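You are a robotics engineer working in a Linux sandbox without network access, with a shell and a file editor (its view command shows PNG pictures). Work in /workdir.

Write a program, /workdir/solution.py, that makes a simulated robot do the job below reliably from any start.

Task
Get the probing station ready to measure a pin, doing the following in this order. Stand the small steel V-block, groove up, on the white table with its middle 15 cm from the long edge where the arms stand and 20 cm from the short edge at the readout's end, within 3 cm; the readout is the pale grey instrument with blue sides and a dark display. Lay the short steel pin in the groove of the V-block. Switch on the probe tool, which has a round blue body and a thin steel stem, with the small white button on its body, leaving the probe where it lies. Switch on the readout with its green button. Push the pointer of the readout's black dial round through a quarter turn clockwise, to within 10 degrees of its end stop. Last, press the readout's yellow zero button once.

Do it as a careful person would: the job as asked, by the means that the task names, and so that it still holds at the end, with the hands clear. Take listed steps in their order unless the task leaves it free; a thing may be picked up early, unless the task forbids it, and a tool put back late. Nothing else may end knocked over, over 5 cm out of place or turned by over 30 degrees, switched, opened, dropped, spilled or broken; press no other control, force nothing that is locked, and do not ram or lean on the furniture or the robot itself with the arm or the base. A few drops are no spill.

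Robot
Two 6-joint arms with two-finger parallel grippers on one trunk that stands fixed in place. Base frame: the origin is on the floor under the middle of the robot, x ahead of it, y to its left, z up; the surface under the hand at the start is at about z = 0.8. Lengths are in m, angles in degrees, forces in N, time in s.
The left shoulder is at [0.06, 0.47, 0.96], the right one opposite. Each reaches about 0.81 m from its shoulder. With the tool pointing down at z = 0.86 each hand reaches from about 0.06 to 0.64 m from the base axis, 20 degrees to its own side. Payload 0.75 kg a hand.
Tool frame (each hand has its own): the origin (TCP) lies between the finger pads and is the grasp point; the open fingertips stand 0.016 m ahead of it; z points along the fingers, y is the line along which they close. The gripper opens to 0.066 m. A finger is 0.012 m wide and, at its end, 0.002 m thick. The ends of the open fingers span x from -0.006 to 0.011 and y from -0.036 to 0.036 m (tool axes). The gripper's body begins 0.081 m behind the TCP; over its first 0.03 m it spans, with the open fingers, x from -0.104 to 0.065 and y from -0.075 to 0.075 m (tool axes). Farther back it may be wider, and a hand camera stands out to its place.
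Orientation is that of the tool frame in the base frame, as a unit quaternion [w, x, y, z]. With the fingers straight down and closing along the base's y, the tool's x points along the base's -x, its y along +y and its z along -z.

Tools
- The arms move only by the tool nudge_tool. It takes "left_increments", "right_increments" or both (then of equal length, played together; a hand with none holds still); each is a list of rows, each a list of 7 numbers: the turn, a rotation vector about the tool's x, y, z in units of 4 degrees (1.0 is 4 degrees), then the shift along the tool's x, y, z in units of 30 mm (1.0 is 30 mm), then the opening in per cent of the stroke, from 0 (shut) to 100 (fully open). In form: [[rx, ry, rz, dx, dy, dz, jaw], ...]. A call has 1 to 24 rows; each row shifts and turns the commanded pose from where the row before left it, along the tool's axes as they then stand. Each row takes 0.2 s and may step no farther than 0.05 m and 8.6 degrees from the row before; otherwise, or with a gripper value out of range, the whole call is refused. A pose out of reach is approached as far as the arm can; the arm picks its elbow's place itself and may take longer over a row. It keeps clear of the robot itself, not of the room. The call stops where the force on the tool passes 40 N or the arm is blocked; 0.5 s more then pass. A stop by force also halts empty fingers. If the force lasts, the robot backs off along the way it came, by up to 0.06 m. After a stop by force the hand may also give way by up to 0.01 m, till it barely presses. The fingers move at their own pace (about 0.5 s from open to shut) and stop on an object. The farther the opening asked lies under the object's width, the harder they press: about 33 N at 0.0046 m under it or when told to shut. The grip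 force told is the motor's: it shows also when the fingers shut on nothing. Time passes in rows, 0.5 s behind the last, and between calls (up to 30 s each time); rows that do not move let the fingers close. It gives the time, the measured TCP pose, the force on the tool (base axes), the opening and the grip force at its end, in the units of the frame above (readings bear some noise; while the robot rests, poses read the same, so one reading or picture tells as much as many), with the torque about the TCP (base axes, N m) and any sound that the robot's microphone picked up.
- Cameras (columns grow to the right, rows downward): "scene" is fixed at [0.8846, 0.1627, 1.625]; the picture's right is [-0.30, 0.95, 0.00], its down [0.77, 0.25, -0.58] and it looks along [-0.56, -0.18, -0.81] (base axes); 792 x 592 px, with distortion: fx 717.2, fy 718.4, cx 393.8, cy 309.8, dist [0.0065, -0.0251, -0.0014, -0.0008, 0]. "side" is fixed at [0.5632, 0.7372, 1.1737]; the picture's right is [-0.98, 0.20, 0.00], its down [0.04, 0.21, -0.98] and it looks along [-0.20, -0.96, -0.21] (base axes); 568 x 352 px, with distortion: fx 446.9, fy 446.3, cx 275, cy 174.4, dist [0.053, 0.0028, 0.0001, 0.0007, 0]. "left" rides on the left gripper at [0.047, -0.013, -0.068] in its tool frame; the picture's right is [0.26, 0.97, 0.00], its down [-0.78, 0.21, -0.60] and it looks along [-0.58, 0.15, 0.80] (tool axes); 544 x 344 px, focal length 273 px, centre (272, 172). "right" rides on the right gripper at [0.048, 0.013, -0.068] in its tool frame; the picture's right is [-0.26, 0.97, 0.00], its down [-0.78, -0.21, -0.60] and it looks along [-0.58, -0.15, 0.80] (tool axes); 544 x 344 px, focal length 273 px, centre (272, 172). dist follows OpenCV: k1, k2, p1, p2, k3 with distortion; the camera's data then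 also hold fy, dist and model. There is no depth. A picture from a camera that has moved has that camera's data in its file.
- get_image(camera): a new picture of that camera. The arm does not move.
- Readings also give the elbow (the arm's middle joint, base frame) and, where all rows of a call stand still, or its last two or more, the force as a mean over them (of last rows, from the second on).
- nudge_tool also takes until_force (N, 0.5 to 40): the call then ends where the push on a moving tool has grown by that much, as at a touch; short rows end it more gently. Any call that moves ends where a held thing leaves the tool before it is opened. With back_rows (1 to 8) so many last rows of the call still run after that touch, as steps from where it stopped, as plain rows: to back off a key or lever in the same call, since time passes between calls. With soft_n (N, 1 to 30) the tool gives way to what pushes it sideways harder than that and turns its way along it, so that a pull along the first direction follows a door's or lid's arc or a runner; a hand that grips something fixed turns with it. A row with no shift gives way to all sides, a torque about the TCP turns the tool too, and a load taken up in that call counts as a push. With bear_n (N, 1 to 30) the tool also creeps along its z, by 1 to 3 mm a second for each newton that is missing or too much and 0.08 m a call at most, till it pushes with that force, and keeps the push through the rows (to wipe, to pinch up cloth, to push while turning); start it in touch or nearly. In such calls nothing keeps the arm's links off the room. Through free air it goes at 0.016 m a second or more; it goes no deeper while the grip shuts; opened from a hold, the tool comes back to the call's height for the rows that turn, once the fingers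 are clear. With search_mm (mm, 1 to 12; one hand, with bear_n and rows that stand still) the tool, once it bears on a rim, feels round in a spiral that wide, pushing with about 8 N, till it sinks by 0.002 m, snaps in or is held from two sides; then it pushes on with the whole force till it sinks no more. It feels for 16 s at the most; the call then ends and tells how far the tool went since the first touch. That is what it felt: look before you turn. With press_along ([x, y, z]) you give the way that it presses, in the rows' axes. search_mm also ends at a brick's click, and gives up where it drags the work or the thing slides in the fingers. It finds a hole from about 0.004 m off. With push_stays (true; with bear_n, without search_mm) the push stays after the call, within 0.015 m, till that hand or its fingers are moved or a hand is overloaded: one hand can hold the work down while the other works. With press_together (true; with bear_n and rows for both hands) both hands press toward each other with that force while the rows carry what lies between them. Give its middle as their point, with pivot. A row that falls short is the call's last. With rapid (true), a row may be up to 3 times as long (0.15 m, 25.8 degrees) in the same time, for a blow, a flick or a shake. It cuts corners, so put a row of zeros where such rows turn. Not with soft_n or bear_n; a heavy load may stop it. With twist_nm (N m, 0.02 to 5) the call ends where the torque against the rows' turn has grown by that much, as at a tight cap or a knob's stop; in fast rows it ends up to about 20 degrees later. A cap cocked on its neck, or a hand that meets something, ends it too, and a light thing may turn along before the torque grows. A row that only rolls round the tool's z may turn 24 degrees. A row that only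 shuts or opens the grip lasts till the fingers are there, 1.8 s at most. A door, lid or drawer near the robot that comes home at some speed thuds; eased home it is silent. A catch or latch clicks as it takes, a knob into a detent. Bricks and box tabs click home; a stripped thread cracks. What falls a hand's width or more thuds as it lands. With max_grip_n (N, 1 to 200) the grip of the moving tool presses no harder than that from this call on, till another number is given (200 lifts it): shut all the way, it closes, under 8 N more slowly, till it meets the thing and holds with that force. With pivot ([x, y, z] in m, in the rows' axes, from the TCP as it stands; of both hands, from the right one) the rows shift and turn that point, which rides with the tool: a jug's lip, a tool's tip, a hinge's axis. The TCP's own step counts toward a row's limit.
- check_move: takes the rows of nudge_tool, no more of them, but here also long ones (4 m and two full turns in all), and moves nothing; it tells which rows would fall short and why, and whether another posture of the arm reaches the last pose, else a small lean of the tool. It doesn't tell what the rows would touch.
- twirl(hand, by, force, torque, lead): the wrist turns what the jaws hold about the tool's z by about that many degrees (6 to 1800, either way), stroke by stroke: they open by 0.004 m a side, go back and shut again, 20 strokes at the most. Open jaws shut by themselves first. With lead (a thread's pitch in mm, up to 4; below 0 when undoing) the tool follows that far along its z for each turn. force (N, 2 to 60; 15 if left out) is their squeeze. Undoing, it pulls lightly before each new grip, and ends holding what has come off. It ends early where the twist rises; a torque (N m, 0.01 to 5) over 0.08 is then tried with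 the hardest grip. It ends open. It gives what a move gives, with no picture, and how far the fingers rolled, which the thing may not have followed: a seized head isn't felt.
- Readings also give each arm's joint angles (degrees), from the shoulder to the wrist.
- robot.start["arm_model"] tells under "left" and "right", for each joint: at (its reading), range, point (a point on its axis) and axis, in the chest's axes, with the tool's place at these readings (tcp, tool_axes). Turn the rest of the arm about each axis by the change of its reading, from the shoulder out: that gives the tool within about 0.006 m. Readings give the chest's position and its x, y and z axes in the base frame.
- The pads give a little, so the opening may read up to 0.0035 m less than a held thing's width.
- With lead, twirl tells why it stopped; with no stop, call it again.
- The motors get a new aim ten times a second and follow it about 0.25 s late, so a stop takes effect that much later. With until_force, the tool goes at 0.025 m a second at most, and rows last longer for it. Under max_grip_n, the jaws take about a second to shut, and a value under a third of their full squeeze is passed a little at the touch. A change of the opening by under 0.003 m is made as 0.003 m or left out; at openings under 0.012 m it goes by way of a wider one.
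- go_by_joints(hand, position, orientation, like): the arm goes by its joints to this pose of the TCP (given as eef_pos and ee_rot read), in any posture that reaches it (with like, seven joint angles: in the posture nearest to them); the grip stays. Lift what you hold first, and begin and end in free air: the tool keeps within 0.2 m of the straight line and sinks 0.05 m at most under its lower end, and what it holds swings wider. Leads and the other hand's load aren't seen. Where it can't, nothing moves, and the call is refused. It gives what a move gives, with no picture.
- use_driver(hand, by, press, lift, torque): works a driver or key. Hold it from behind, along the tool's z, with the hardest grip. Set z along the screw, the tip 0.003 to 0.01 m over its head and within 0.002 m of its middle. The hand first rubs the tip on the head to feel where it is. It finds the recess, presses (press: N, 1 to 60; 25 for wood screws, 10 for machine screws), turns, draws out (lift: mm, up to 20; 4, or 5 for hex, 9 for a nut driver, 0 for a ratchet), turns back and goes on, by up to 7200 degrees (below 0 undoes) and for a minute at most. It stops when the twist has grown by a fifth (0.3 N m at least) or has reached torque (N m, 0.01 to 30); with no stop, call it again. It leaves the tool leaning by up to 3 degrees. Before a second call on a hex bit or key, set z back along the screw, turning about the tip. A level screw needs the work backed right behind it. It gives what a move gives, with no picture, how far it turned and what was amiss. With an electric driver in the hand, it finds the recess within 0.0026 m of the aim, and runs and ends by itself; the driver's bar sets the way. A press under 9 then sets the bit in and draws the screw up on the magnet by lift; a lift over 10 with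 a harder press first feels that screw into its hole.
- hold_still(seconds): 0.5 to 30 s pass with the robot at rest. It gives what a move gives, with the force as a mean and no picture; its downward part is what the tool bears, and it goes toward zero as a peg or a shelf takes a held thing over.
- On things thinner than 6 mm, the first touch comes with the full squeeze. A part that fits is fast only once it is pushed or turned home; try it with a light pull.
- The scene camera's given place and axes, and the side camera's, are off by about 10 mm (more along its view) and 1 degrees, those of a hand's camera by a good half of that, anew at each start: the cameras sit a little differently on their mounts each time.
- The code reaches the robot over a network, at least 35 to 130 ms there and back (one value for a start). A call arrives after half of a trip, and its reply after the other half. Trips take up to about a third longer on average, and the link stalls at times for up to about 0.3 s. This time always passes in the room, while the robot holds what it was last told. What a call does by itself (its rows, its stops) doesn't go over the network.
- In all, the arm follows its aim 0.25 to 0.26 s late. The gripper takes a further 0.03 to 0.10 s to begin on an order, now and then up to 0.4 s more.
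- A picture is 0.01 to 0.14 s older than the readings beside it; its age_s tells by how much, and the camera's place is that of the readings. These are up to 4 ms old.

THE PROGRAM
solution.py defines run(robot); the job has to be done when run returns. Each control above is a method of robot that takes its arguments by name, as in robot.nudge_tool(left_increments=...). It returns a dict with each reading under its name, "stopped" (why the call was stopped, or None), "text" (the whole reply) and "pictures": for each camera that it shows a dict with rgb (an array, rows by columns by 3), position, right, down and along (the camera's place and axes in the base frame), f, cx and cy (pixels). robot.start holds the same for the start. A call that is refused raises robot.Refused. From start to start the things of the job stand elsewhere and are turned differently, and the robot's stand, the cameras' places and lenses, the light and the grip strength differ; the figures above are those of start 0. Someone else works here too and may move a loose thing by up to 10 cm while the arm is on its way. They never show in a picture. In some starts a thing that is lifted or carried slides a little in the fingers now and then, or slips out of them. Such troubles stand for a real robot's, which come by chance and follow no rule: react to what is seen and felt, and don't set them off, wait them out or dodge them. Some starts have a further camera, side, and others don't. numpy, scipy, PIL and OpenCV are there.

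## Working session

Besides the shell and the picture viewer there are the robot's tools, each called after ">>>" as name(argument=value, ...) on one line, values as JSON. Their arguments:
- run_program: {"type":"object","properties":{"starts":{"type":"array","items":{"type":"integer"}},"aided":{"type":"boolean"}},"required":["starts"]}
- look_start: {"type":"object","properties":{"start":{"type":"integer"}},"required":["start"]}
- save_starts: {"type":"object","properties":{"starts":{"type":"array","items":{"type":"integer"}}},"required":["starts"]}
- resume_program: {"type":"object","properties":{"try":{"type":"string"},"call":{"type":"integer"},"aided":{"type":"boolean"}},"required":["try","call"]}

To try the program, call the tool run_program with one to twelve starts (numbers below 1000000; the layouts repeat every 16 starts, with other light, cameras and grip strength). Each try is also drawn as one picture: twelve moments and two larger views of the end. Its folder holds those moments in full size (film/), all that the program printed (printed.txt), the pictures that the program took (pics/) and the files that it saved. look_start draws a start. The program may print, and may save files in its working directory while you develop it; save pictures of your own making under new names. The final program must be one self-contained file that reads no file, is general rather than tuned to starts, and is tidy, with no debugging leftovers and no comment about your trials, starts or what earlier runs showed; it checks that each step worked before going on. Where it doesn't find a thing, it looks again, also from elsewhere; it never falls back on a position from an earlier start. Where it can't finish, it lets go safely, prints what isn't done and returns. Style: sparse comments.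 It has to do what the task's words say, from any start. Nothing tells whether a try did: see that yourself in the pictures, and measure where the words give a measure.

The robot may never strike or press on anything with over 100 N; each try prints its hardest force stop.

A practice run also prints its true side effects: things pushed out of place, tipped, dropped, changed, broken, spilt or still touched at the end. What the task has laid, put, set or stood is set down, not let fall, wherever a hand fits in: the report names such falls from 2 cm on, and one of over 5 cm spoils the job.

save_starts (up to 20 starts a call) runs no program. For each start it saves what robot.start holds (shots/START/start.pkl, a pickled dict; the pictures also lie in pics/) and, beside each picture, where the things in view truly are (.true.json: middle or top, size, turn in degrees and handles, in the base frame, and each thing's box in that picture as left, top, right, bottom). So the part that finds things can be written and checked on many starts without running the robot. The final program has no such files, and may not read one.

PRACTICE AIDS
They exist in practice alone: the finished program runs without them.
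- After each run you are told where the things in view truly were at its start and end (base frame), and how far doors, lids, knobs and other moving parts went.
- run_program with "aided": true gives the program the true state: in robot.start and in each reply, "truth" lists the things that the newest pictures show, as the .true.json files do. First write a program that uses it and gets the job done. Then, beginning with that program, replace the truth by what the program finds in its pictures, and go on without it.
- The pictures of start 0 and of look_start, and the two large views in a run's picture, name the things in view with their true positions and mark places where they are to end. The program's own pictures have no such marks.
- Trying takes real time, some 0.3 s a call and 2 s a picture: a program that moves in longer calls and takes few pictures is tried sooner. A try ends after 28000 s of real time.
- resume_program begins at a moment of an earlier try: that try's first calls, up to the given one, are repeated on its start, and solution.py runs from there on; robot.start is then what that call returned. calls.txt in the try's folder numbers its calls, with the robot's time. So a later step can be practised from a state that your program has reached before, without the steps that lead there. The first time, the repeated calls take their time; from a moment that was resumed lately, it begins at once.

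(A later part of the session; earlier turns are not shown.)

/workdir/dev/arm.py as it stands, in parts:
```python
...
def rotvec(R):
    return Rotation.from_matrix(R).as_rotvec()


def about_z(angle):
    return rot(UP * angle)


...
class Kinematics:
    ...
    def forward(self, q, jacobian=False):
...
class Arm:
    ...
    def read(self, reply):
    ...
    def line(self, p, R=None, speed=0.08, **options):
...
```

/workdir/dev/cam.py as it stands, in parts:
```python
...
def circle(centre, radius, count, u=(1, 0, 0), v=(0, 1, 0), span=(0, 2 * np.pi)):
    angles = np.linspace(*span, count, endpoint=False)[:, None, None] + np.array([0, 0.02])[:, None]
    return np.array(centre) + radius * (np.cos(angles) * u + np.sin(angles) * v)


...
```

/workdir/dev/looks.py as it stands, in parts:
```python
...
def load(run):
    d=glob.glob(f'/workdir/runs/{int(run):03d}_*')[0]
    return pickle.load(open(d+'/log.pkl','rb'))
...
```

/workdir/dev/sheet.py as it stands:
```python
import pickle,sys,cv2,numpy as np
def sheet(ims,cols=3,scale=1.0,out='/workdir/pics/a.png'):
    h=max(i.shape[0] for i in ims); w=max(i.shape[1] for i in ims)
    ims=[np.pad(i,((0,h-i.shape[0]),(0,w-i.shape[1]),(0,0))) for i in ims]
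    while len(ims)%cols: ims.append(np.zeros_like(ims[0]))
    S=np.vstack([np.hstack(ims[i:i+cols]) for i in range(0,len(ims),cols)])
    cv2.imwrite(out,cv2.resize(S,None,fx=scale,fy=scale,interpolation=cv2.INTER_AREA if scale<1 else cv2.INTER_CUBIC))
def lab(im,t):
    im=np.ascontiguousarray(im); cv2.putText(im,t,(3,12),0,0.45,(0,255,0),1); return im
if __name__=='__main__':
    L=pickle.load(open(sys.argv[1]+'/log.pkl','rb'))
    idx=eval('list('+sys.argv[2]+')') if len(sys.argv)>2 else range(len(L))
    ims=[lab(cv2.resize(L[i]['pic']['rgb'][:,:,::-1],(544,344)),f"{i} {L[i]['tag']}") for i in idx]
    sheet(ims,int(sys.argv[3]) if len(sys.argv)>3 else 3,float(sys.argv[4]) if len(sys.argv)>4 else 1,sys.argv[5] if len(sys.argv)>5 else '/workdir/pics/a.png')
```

View /workdir/pics/a.png

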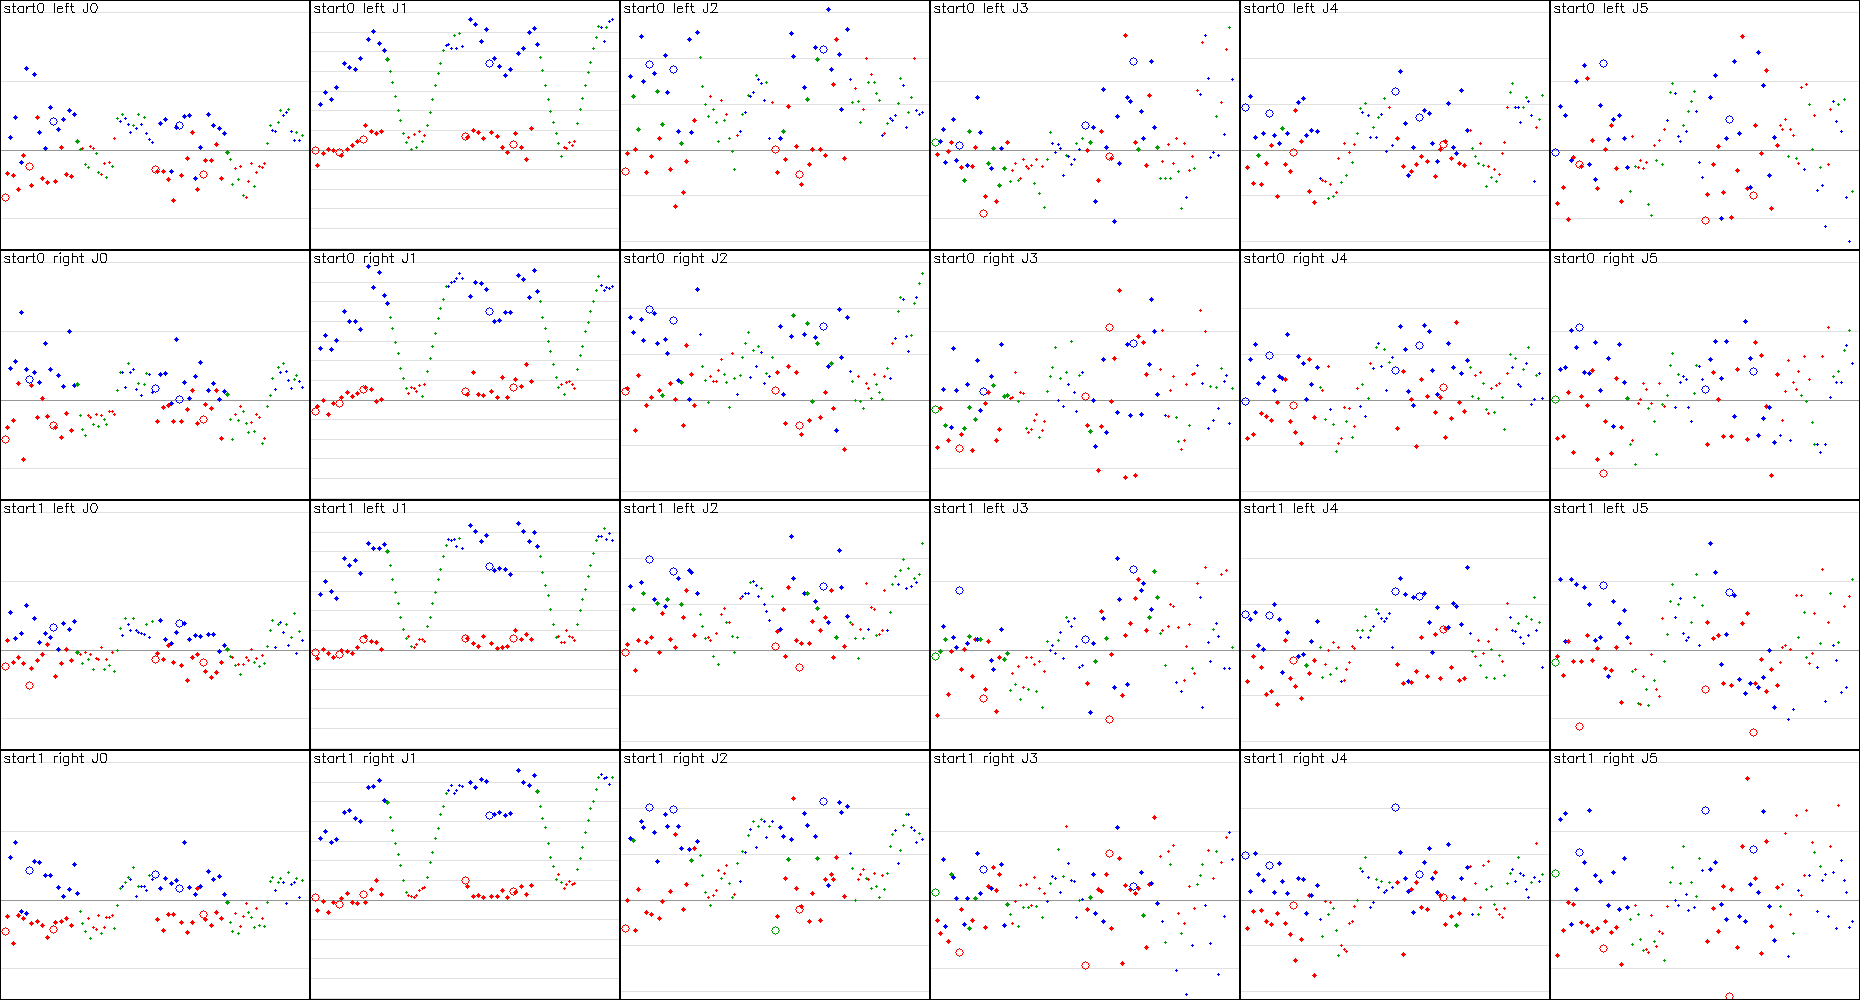

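```bash
cd /workdir; cat > /tmp/id2.py <<'E'
exec(open('/workdir/dev/lib.py').read())
data=[]
for r in ('009_start0','009_start1'):
    O,K=pickle.load(open(f'runs/{r}/id.pkl','rb'))
    for side in ('left','right'):
        k=Kinematics.__new__(Kinematics); k.__dict__.update(K[side])
        for (_,tag,c,was,q,F,M,st) in [o for o in O if o[0]==side]:
            p,R,J=k.forward(q,True)
            Jw=J[:3]+np.cross(J[3:].T,-0.2*R[:,2]).T
            data.append((r+side,tag,np.degrees(q-c),np.degrees(q-was),-J[2],-Jw[2],q,J.T@np.r_[F,M]))
print(np.degrees(k.limits).T, k.points, k.axes)
for j in range(6):
  for s in (1,-1):
    D=[d for d in data if s*d[3][j]>0.12]
    y=np.array([d[2][j] for d in D]); tags=np.array([d[1] for d in D]); g=np.array([d[0] for d in D])
    for name,X in (('const',[[1] for d in D]),('tcp',[[1,d[4][j]] for d in D]),('wrist',[[1,d[5][j]] for d in D]),('both',[[1,d[4][j],d[5][j]] for d in D]),('torque',[[1,d[4][j],d[5][j],d[7][j]] for d in D])):
        if j in (0,5) and name not in('const','torque'): continue
        if j in (3,4) and name in('wrist','both'): continue
        X=np.array(X,float); w=np.linalg.lstsq(X,y,rcond=1e-6)[0]; e=y-X@w
        print(j,s,name,w.round(2),'sd',{t:round(float(np.sqrt((e[tags==t]**2).mean())),2) for t in ('travel','big','step') if (tags==t).any()},'bias',[round(float(e[g==a].mean()),2) for a in sorted(set(g))])
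E
python3 /tmp/id2.py
```

```text
[[-175. -104.    2. -175. -105. -175.]
 [ 175.   70.  178.  175.  126.  175.]] [[ 0.0599 -0.47    0.912 ]
 [ 0.0599 -0.47    0.9601]
 [ 0.1574 -0.2961  1.1921]
 [ 0.2395 -0.1499  1.3011]
 [ 0.2805 -0.0768  1.3556]
 [ 0.2797 -0.0778  1.2508]] [[ 0.      0.      1.    ]
 [-0.8722  0.4892  0.    ]
 [-0.8722  0.4892  0.    ]
 [ 0.4102  0.7312  0.545 ]
 [-0.8727  0.4883  0.0017]
 [-0.0073 -0.0095 -0.9999]]
0 1 const [-0.12] sd {'travel': 0.1, 'big': 0.11, 'step': 0.07} bias [-0.01, -0.01, 0.04, -0.03]
0 1 torque [-0.12  0.    0.    0.  ] sd {'travel': 0.1, 'big': 0.11, 'step': 0.07} bias [-0.01, -0.01, 0.04, -0.03]
0 -1 const [0.15] sd {'travel': 0.06, 'big': 0.14, 'step': 0.07} bias [0.02, 0.02, -0.03, -0.02]
0 -1 torque [ 0.16  0.    0.   -0.02] sd {'travel': 0.07, 'big': 0.14, 'step': 0.07} bias [0.02, 0.02, -0.03, -0.02]
1 1 const [0.19] sd {'travel': 0.21, 'big': 0.24, 'step': 0.19} bias [0.02, 0.04, -0.03, -0.03]
1 1 tcp [-0.45  1.19] sd {'travel': 0.12, 'big': 0.18, 'step': 0.16} bias [0.02, 0.04, -0.03, -0.03]
1 1 wrist [-0.55  1.61] sd {'travel': 0.12, 'big': 0.19, 'step': 0.15} bias [0.02, 0.04, -0.03, -0.03]
1 1 both [-0.51  0.83  0.56] sd {'travel': 0.12, 'big': 0.18, 'step': 0.15} bias [0.02, 0.04, -0.03, -0.03]
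1 1 torque [-0.52  0.89  0.58  0.03] sd {'travel': 0.16, 'big': 0.17, 'step': 0.13} bias [0.02, 0.04, -0.03, -0.02]
1 -1 const [2.54] sd {'travel': 0.36, 'big': 0.59, 'step': 0.39} bias [-0.05, 0.03, -0.05, 0.05]
1 -1 tcp [0.48 3.8 ] sd {'travel': 0.2, 'big': 0.25, 'step': 0.26} bias [-0.04, 0.03, -0.05, 0.05]
1 -1 wrist [0.18 5.19] sd {'travel': 0.22, 'big': 0.22, 'step': 0.2} bias [-0.04, 0.03, -0.04, 0.04]
1 -1 both [0.17 1.37 3.59] sd {'travel': 0.11, 'big': 0.2, 'step': 0.2} bias [-0.04, 0.03, -0.04, 0.05]
1 -1 torque [ 0.16  1.43  3.57 -0.01] sd {'travel': 0.1, 'big': 0.2, 'step': 0.2} bias [-0.04, 0.03, -0.04, 0.05]
2 1 const [0.18] sd {'travel': 0.32, 'big': 0.33, 'step': 0.32} bias [0.01, -0.06, 0.08, -0.03]
2 1 tcp [-0.21  1.01] sd {'travel': 0.33, 'big': 0.32, 'step': 0.31} bias [0.01, -0.06, 0.07, -0.02]
2 1 wrist [-4.97 17.52] sd {'travel': 0.32, 'big': 0.33, 'step': 0.29} bias [0.01, -0.06, 0.08, -0.03]
2 1 both [-4.41  0.41 15.09] sd {'travel': 0.32, 'big': 0.32, 'step': 0.29} bias [0.01, -0.06, 0.08, -0.03]
2 1 torque [-3.45  0.3  12.33  0.05] sd {'travel': 0.28, 'big': 0.29, 'step': 0.28} bias [0.03, -0.04, 0.05, -0.03]
2 -1 const [0.66] sd {'travel': 0.29, 'big': 0.33, 'step': 0.28} bias [0.04, -0.08, -0.03, 0.06]
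2 -1 tcp [0.63 0.07] sd {'travel': 0.29, 'big': 0.33, 'step': 0.28} bias [0.04, -0.08, -0.03, 0.06]
2 -1 wrist [ 2.89 -7.56] sd {'travel': 0.27, 'big': 0.33, 'step': 0.28} bias [0.04, -0.08, -0.03, 0.06]
2 -1 both [  3.89   0.51 -11.6 ] sd {'travel': 0.27, 'big': 0.34, 'step': 0.27} bias [0.04, -0.08, -0.03, 0.06]
2 -1 torque [ 2.34  0.18 -6.19  0.03] sd {'travel': 0.2, 'big': 0.34, 'step': 0.27} bias [0.03, -0.1, -0.01, 0.06]
3 1 const [-0.] sd {'travel': 0.38, 'big': 0.34, 'step': 0.27} bias [-0.01, -0.04, -0.01, 0.05]
3 1 tcp [-0.09  3.87] sd {'travel': 0.34, 'big': 0.32, 'step': 0.22} bias [0.01, -0.06, 0.01, 0.03]
3 1 torque [  -0.02    1.82 -713.23    0.56] sd {'travel': 0.35, 'big': 0.28, 'step': 0.16} bias [0.02, -0.04, 0.04, -0.01]
3 -1 const [0.06] sd {'travel': 0.3, 'big': 0.3, 'step': 0.25} bias [0.05, 0.03, -0.0, -0.08]
3 -1 tcp [0.03 1.03] sd {'travel': 0.29, 'big': 0.29, 'step': 0.26} bias [0.06, 0.02, 0.01, -0.09]
3 -1 torque [   0.02    0.45 -178.46    0.13] sd {'travel': 0.28, 'big': 0.29, 'step': 0.24} bias [0.05, 0.01, 0.02, -0.09]
4 1 const [-0.09] sd {'travel': 0.15, 'big': 0.27, 'step': 0.28} bias [-0.01, 0.07, -0.04, -0.02]
4 1 tcp [-0.22  1.87] sd {'travel': 0.12, 'big': 0.26, 'step': 0.26} bias [-0.01, 0.07, -0.04, -0.02]
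4 1 torque [ -0.16   1.92 595.6    0.04] sd {'travel': 0.11, 'big': 0.24, 'step': 0.23} bias [0.01, 0.05, -0.04, -0.02]
4 -1 const [0.25] sd {'travel': 0.3, 'big': 0.26, 'step': 0.23} bias [-0.0, 0.04, 0.01, -0.05]
4 -1 tcp [0.18 0.89] sd {'travel': 0.29, 'big': 0.26, 'step': 0.23} bias [-0.0, 0.04, 0.01, -0.05]
4 -1 torque [   0.14    0.66 -467.45    0.01] sd {'travel': 0.27, 'big': 0.26, 'step': 0.23} bias [-0.02, 0.05, 0.02, -0.04]
5 1 const [-0.03] sd {'travel': 0.48, 'big': 0.31, 'step': 0.28} bias [-0.0, 0.02, -0.02, 0.0]
5 1 torque [  -0.03    0.56 -654.39    0.07] sd {'travel': 0.48, 'big': 0.31, 'step': 0.28} bias [-0.0, 0.03, -0.03, 0.01]
5 -1 const [0.09] sd {'travel': 0.33, 'big': 0.35, 'step': 0.27} bias [-0.0, -0.01, -0.02, 0.03]
5 -1 torque [    0.07 -1071.93  5120.81     1.14] sd {'travel': 0.38, 'big': 0.33, 'step': 0.26} bias [-0.01, -0.02, 0.01, 0.02]
```

```bash
cd /workdir; cat > /tmp/id3.py <<'E'
exec(open('/workdir/dev/lib.py').read())
def band(k,q):
    p,R,J=k.forward(q,True); t=-J[2,1]; w=np.hypot(*(p-0.2*R[:,2]-k.shoulder)[:2])
    return np.radians([[-.12,-0.51+0.83*t+0.56*w,0.1,-0.1,-0.12,-0.1],[.15,0.17+1.37*t+3.59*w,0.72,0.1,0.28,0.15]])
W,H=930,250; ims=[]
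for r in ('009_start0','009_start1'):
    O,K=pickle.load(open(f'runs/{r}/id.pkl','rb'))
    for side in ('left','right'):
        k=Kinematics.__new__(Kinematics); k.__dict__.update(K[side]); E=[];tags=[]
        for (_,tag,c,was,q,F,M,st) in [o for o in O if o[0]==side]:
            b=band(k,q); pred=np.clip(was,c+b[0],c+b[1])
            p,R=k.forward(q); p1,R1=k.forward(pred); az=np.arctan2(*(p-k.shoulder)[1::-1])
            E.append(np.r_[about_z(-az)@(p-p1)*1000,np.degrees(about_z(-az)@rotvec(R@R1.T))]); tags.append(tag)
        E=np.array(E); tags=np.array(tags)
        for t in ('travel','big','step'): print(r,side,t,np.sqrt((E[tags==t]**2).mean(0)).round(2),E[tags==t].mean(0).round(1))
        for part,sc in ((slice(0,3),5),(slice(3,6),1)):
            im=np.full((H,W,3),255,np.uint8)
            for g in np.arange(-5,6): cv2.line(im,(0,int(H/2-g/5*H/2)),(W,int(H/2-g/5*H/2)),(120,)*3 if g==0 else (225,)*3)
            for i,t in enumerate(tags):
                if t=='travel': cv2.line(im,(5+i*8,0),(5+i*8,H),(0,0,0))
                if t=='step': cv2.circle(im,(5+i*8,H-5),2,(0,0,0),-1)
            for a,col in zip(E[:,part].T,((0,0,255),(0,160,0),(255,0,0))):
                cv2.polylines(im,[np.int32([(5+i*8,H/2-v/sc*H/2) for i,v in enumerate(a)])],False,col,1,cv2.LINE_AA)
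            ims.append(im)
sheet(ims,2)
E
python3 /tmp/id3.py
```

```text
009_start0 left travel [1.23 0.44 1.19 0.19 0.28 0.19] [-0.4  0.3 -0.1 -0.   0.2  0. ]
009_start0 left big [1.17 1.05 1.55 0.17 0.25 0.15] [ 0.1  0.  -0.2 -0.  -0.  -0. ]
009_start0 left step [0.59 0.83 1.79 0.16 0.26 0.15] [-0.  0.  0. -0. -0.  0.]
009_start0 right travel [1.11 0.62 0.97 0.16 0.29 0.23] [-0.3 -0.6 -0.1  0.   0.1 -0. ]
009_start0 right big [0.89 0.91 1.33 0.15 0.23 0.15] [ 0.1  0.1  0.  -0.   0.   0. ]
009_start0 right step [0.71 0.7  1.39 0.17 0.23 0.15] [-0.1 -0.2 -0.5  0.1  0.  -0.1]
009_start1 left travel [0.91 0.44 0.72 0.15 0.23 0.17] [-0.6 -0.  -0.1  0.   0.2 -0. ]
009_start1 left big [0.78 0.53 1.22 0.15 0.27 0.17] [ 0.1  0.   0.   0.  -0.   0. ]
009_start1 left step [0.5  0.54 1.12 0.16 0.16 0.17] [-0.1 -0.1 -0.1 -0.   0.  -0. ]
009_start1 right travel [1.25 0.45 0.96 0.11 0.27 0.2 ] [-0.5 -0.4 -0.1 -0.   0.2 -0.1]
009_start1 right big [0.82 0.53 1.37 0.15 0.28 0.14] [ 0.3 -0.1 -0.1  0.  -0.  -0. ]
009_start1 right step [0.52 0.59 1.33 0.17 0.22 0.16] [ 0.1 -0.3 -0.4  0.1 -0.  -0. ]
```

View /workdir/pics/a.png

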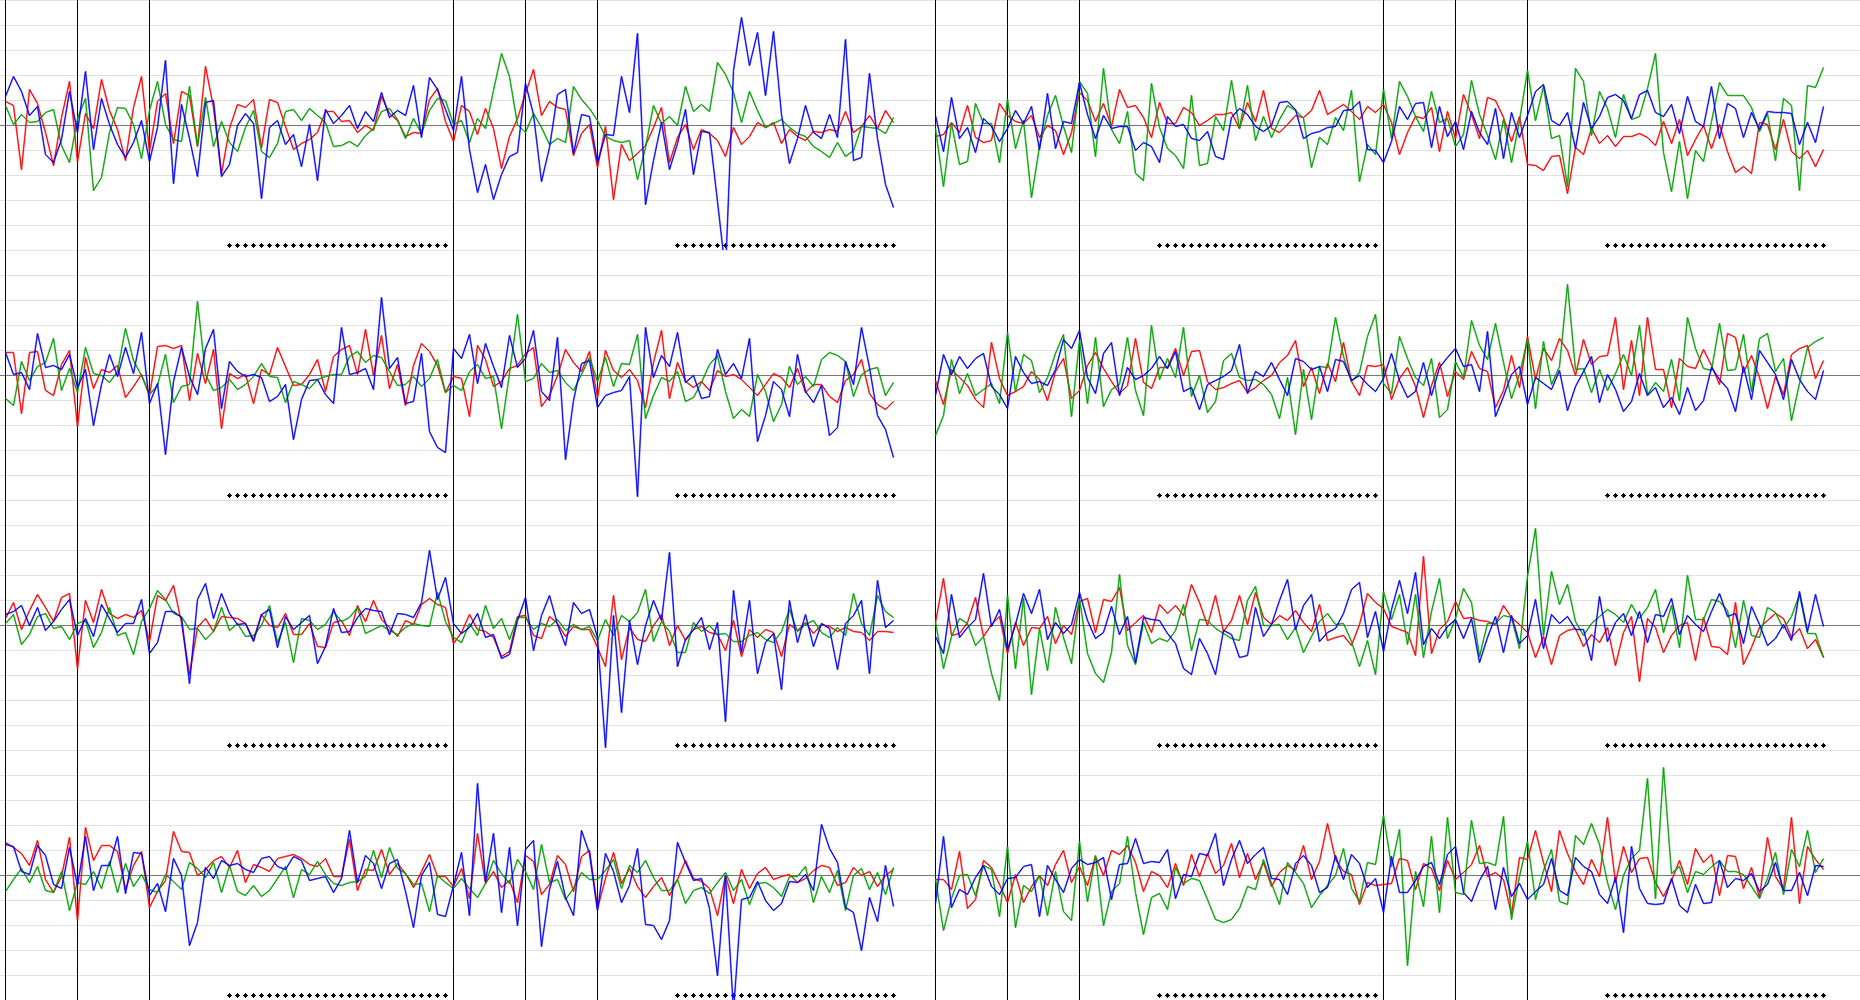

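```bash
cd /workdir && ls dev runs && cat dev/arm.py && cat dev/build.sh
```

```text
dev:
arm.py
base.py
build.sh
cam.py
dbg.py
hand.py
job.py
lib.py
looks.py
see.py
sheet.py
t_finger.py
t_models.py
t_models2.py
t_plan.py
t_scan.py
t_scene.py

runs:
002_start0
003_start4
004_start0
005_start0
008_start0
009_start0
009_start1
import copy
from collections import namedtuple
from itertools import chain, product

import cv2
import numpy as np
from scipy.spatial.transform import Rotation

UP = np.array([0.0, 0.0, 1.0])
TIP = 0.016
OPEN = 0.066


class Failed(Exception):
    pass


def rot(vector):
    return cv2.Rodrigues(np.asarray(vector, float))[0]


def rotvec(R):
    return Rotation.from_matrix(R).as_rotvec()


def about_z(angle):
    return rot(UP * angle)


def heading(angle):
    return np.array([np.cos(angle), np.sin(angle), 0.0])


def wrap(angle, period=2 * np.pi):
    return (angle + period / 2) % period - period / 2


def attitude(yaw, tilt=0.0, roll=0.0):
    """Fingers down, leaning toward `yaw` by `tilt`, then rolled about themselves."""
    return about_z(yaw) @ rot([0, -tilt, 0]) @ np.diag([-1.0, 1.0, -1.0]) @ about_z(roll)


class Kinematics:
    JOINTS = [0, 1, 3, 4, 5, 6]

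    def __init__(self, start, side):
        model, chest = start["arm_model"][side], np.array(start["chest position"])
        self.q0 = np.radians(model["at"])[self.JOINTS]
        self.limits = np.radians(model["range"])[self.JOINTS]
        self.points = np.array(model["point"])[self.JOINTS] + chest
        self.axes = np.array(model["axis"])[self.JOINTS]
        self.axes /= np.linalg.norm(self.axes, axis=1)[:, None]
        self.p0 = np.array(model["tcp"]) + chest
        self.R0 = Rotation.from_matrix(np.array(model["tool_axes"]).T).as_matrix()
        self.shoulder = self.points[1]

    def forward(self, q, jacobian=False):
        R, t, axes, points = np.eye(3), np.zeros(3), [], []
        for axis, point, angle in zip(self.axes, self.points, q - self.q0):
            axes.append(R @ axis)
            points.append(R @ point + t)
            turn = rot(axis * angle)
            t, R = t + R @ (point - turn @ point), R @ turn
        p = R @ self.p0 + t
        if not jacobian:
            return p, R @ self.R0
        axes = np.array(axes)
        return p, R @ self.R0, np.vstack([np.cross(axes, p - np.array(points)).T, axes.T])

    def inverse(self, p, R, q):
        """Joints near q for the pose, and what is left of the distance to it."""
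        q = q.copy()
        for _ in range(40):
            at, turned, J = self.forward(q, True)
            error = np.r_[p - at, 0.2 * rotvec(R @ turned.T)]
            if np.linalg.norm(error) < 2e-5:
                break
            J[3:] *= 0.2
            step = np.linalg.solve(J.T @ J + 1e-5 * np.eye(6), J.T @ error)
            q = np.clip(q + step * min(1.0, 0.4 / np.abs(step).max()), *self.limits.T)
        return q, np.linalg.norm(error)

    def solve(self, p, R):
        """Elbow-up joints for the pose, or None."""
        ahead = p - 0.2 * R[:, 2] - self.shoulder
        was = self.points[4] - self.shoulder
        turn = wrap(np.arctan2(ahead[1], ahead[0]) - np.arctan2(was[1], was[0]))
        q = np.r_[self.q0[0] + turn * self.axes[0, 2], np.radians([35, 65, 0, 70, 0])]
        local = self.forward(q)[1].T @ R
        spin = np.arctan2(local[1, 0] - local[0, 1], local[0, 0] + local[1, 1])
        spin *= np.sign(self.axes[5] @ self.R0[:, 2])
        for q[5] in (spin, -np.sign(spin) * 2.8):
            found, miss = self.inverse(p, R, q)
            if miss < 2e-4:
                return found
            if abs(spin) < 2.2:
                break
        return None


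class Arm:
    """Moves one arm along joint paths, leading each joint by its friction lag."""

    def __init__(self, robot, side):
        self.robot, self.side = robot, side
        self.kin = Kinematics(robot.start, side)
        # reading minus command while a joint turns forward, and backward
        self.lag = np.radians([[-0.15, 0.4, -0.05, -0.15, -0.2, -0.2],
                               [0.2, 2.8, 0.75, 0.1, 0.45, 0.25]])
        self.jaw = 100.0
        self.read(robot.start)
        self.forget()

    def forget(self):
        """The robot has reset its commanded pose; the next free move shows where to."""
        self.command = self.q - np.clip(0, *self.lag)
        self.known = np.zeros(6, bool)

    def read(self, reply):
        side = self.side
        w, x, y, z = reply[side + "_ee_rot"]
        self.p = np.array(reply[side + "_eef_pos"])
        self.R = Rotation.from_quat([x, y, z, w]).as_matrix()
        self.opening = reply[side + "_opening"]
        self.force = np.array(reply[side + "_contact_force"])
        angles = np.radians(reply[side + "_joint angles"])[Kinematics.JOINTS]
        self.q = self.kin.inverse(self.p, self.R, angles)[0]
        self.reply = reply

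    def lead(self, target, at, command):
        step = target - at
        moves = np.abs(step) > np.radians([0.05, 0.08, 0.08, 0.15, 0.15, 0.3])
        led = target - np.where(step > 0, self.lag[0], self.lag[1])
        return np.where(moves, target, at), np.where(moves, led, command), np.sign(step) * moves

    def learn(self, direction):
        for j in np.flatnonzero(direction):
            k = int(direction[j] < 0)
            change = self.q[j] - self.command[j] - self.lag[k, j]
            if self.known[j] and abs(change) < np.radians(1.5):
                self.lag[k, j] += 0.7 * change
                self.lag[1 - k, j] += 0.35 * change
            else:
                self.command[j] += change
                self.known[j] = True
        self.lag[1] = np.maximum(self.lag[1], self.lag[0])

    def send(self, commands, **options):
        rows, (p, R) = [], self.kin.forward(self.command)
        for command in commands:
            p1, R1 = self.kin.forward(command)
            turn = rotvec(R.T @ R1)
            parts = int(max(np.linalg.norm(p1 - p) / 0.045, np.linalg.norm(turn) / 0.14)) + 1
            for _ in range(parts):
                row = np.r_[np.degrees(turn) / 4, R.T @ (p1 - p) / 0.03] / parts
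                rows.append(([float(v) for v in row] + [self.jaw], command))
                R = R @ rot(turn / parts)
            p = p1
        self.heard = ""
        for i in range(0, len(rows), 24):
            batch = rows[i:i + 24]
            self.read(self.robot.nudge_tool(**{self.side + "_increments": [r for r, _ in batch]}, **options))
            self.heard += self.reply["text"]
            if self.reply["stopped"]:
                self.forget()
                return False
        self.command = commands[-1].copy()
        return True

    def follow(self, path, free=True, **options):
        at, command, commands = self.q.copy(), self.command, []
        direction = np.zeros(6)
        for target in path:
            was = at
            at, command, turning = self.lead(target, at, command)
            if not commands:
                commands.append(command - (at - was))
            commands.append(command)
            direction = np.where(turning != 0, turning, direction)
        done = self.send(commands + [command], **options)
        if done and free:
            self.learn(direction)
        return done

    def line(self, p, R=None, speed=0.08, **options):
        R = self.R if R is None else R
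        turn = rotvec(self.R.T @ R)
        rows = int(max(np.linalg.norm(p - self.p) / (0.2 * speed), np.linalg.norm(turn) / 0.12)) + 1
        q, path = self.q, []
        for s in np.arange(1, rows + 1) / rows:
            q = self.kin.inverse(self.p + s * (p - self.p), self.R @ rot(s * turn), q)[0]
            path.append(q)
        return self.follow(path, **options)

    def reach(self, p, R=None, speed=0.08, within=0.0012):
        R = self.R if R is None else R
        for _ in range(6):
            self.line(p, R, speed)
            if np.linalg.norm(self.p - p) < within:
                break
        return np.linalg.norm(self.p - p) < within + 0.003

    def travel(self, p, R):
        """Free-air move by the joints; it also renews the commanded pose."""
        q = self.kin.solve(p, R)
        if q is None:
            raise Failed(f"the {self.side} arm does not reach {p.round(2)}")
        command = np.clip(self.lead(q, self.q, q - self.lag.mean(0))[1], *self.kin.limits.T)
        p, R = self.kin.forward(command)
        x, y, z, w = Rotation.from_matrix(R).as_quat()
        self.read(self.robot.go_by_joints(hand=self.side, position=p.tolist(),
                                          orientation=[float(v) for v in (w, x, y, z)],
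                                          like=np.insert(np.degrees(command), 2, 0.0).tolist()))
        self.command, self.known = command, np.ones(6, bool)
        if self.reply["stopped"]:
            self.forget()

    def lower(self, p, R, past):
        """Goes down through p by small steps till something bears the hand; tells whether it did."""
        for depth in np.arange(-0.002, past, 0.003):
            self.line(p - depth * UP, R, 0.02, free=False)
            if self.p[2] > p[2] - depth + 0.0035:
                self.send([self.q - self.lag.mean(0)])
                return True
        return False

    def grip(self, width):
        jaw = float(np.clip(100 * width / OPEN, 0, 100))
        if jaw != self.jaw:
            self.jaw = jaw
            self.send([self.command] * 4)
cd /workdir/dev; cat arm.py cam.py see.py hand.py job.py > ../solution.py; [ "$1" = final ] || cat dbg.py >> ../solution.py
```

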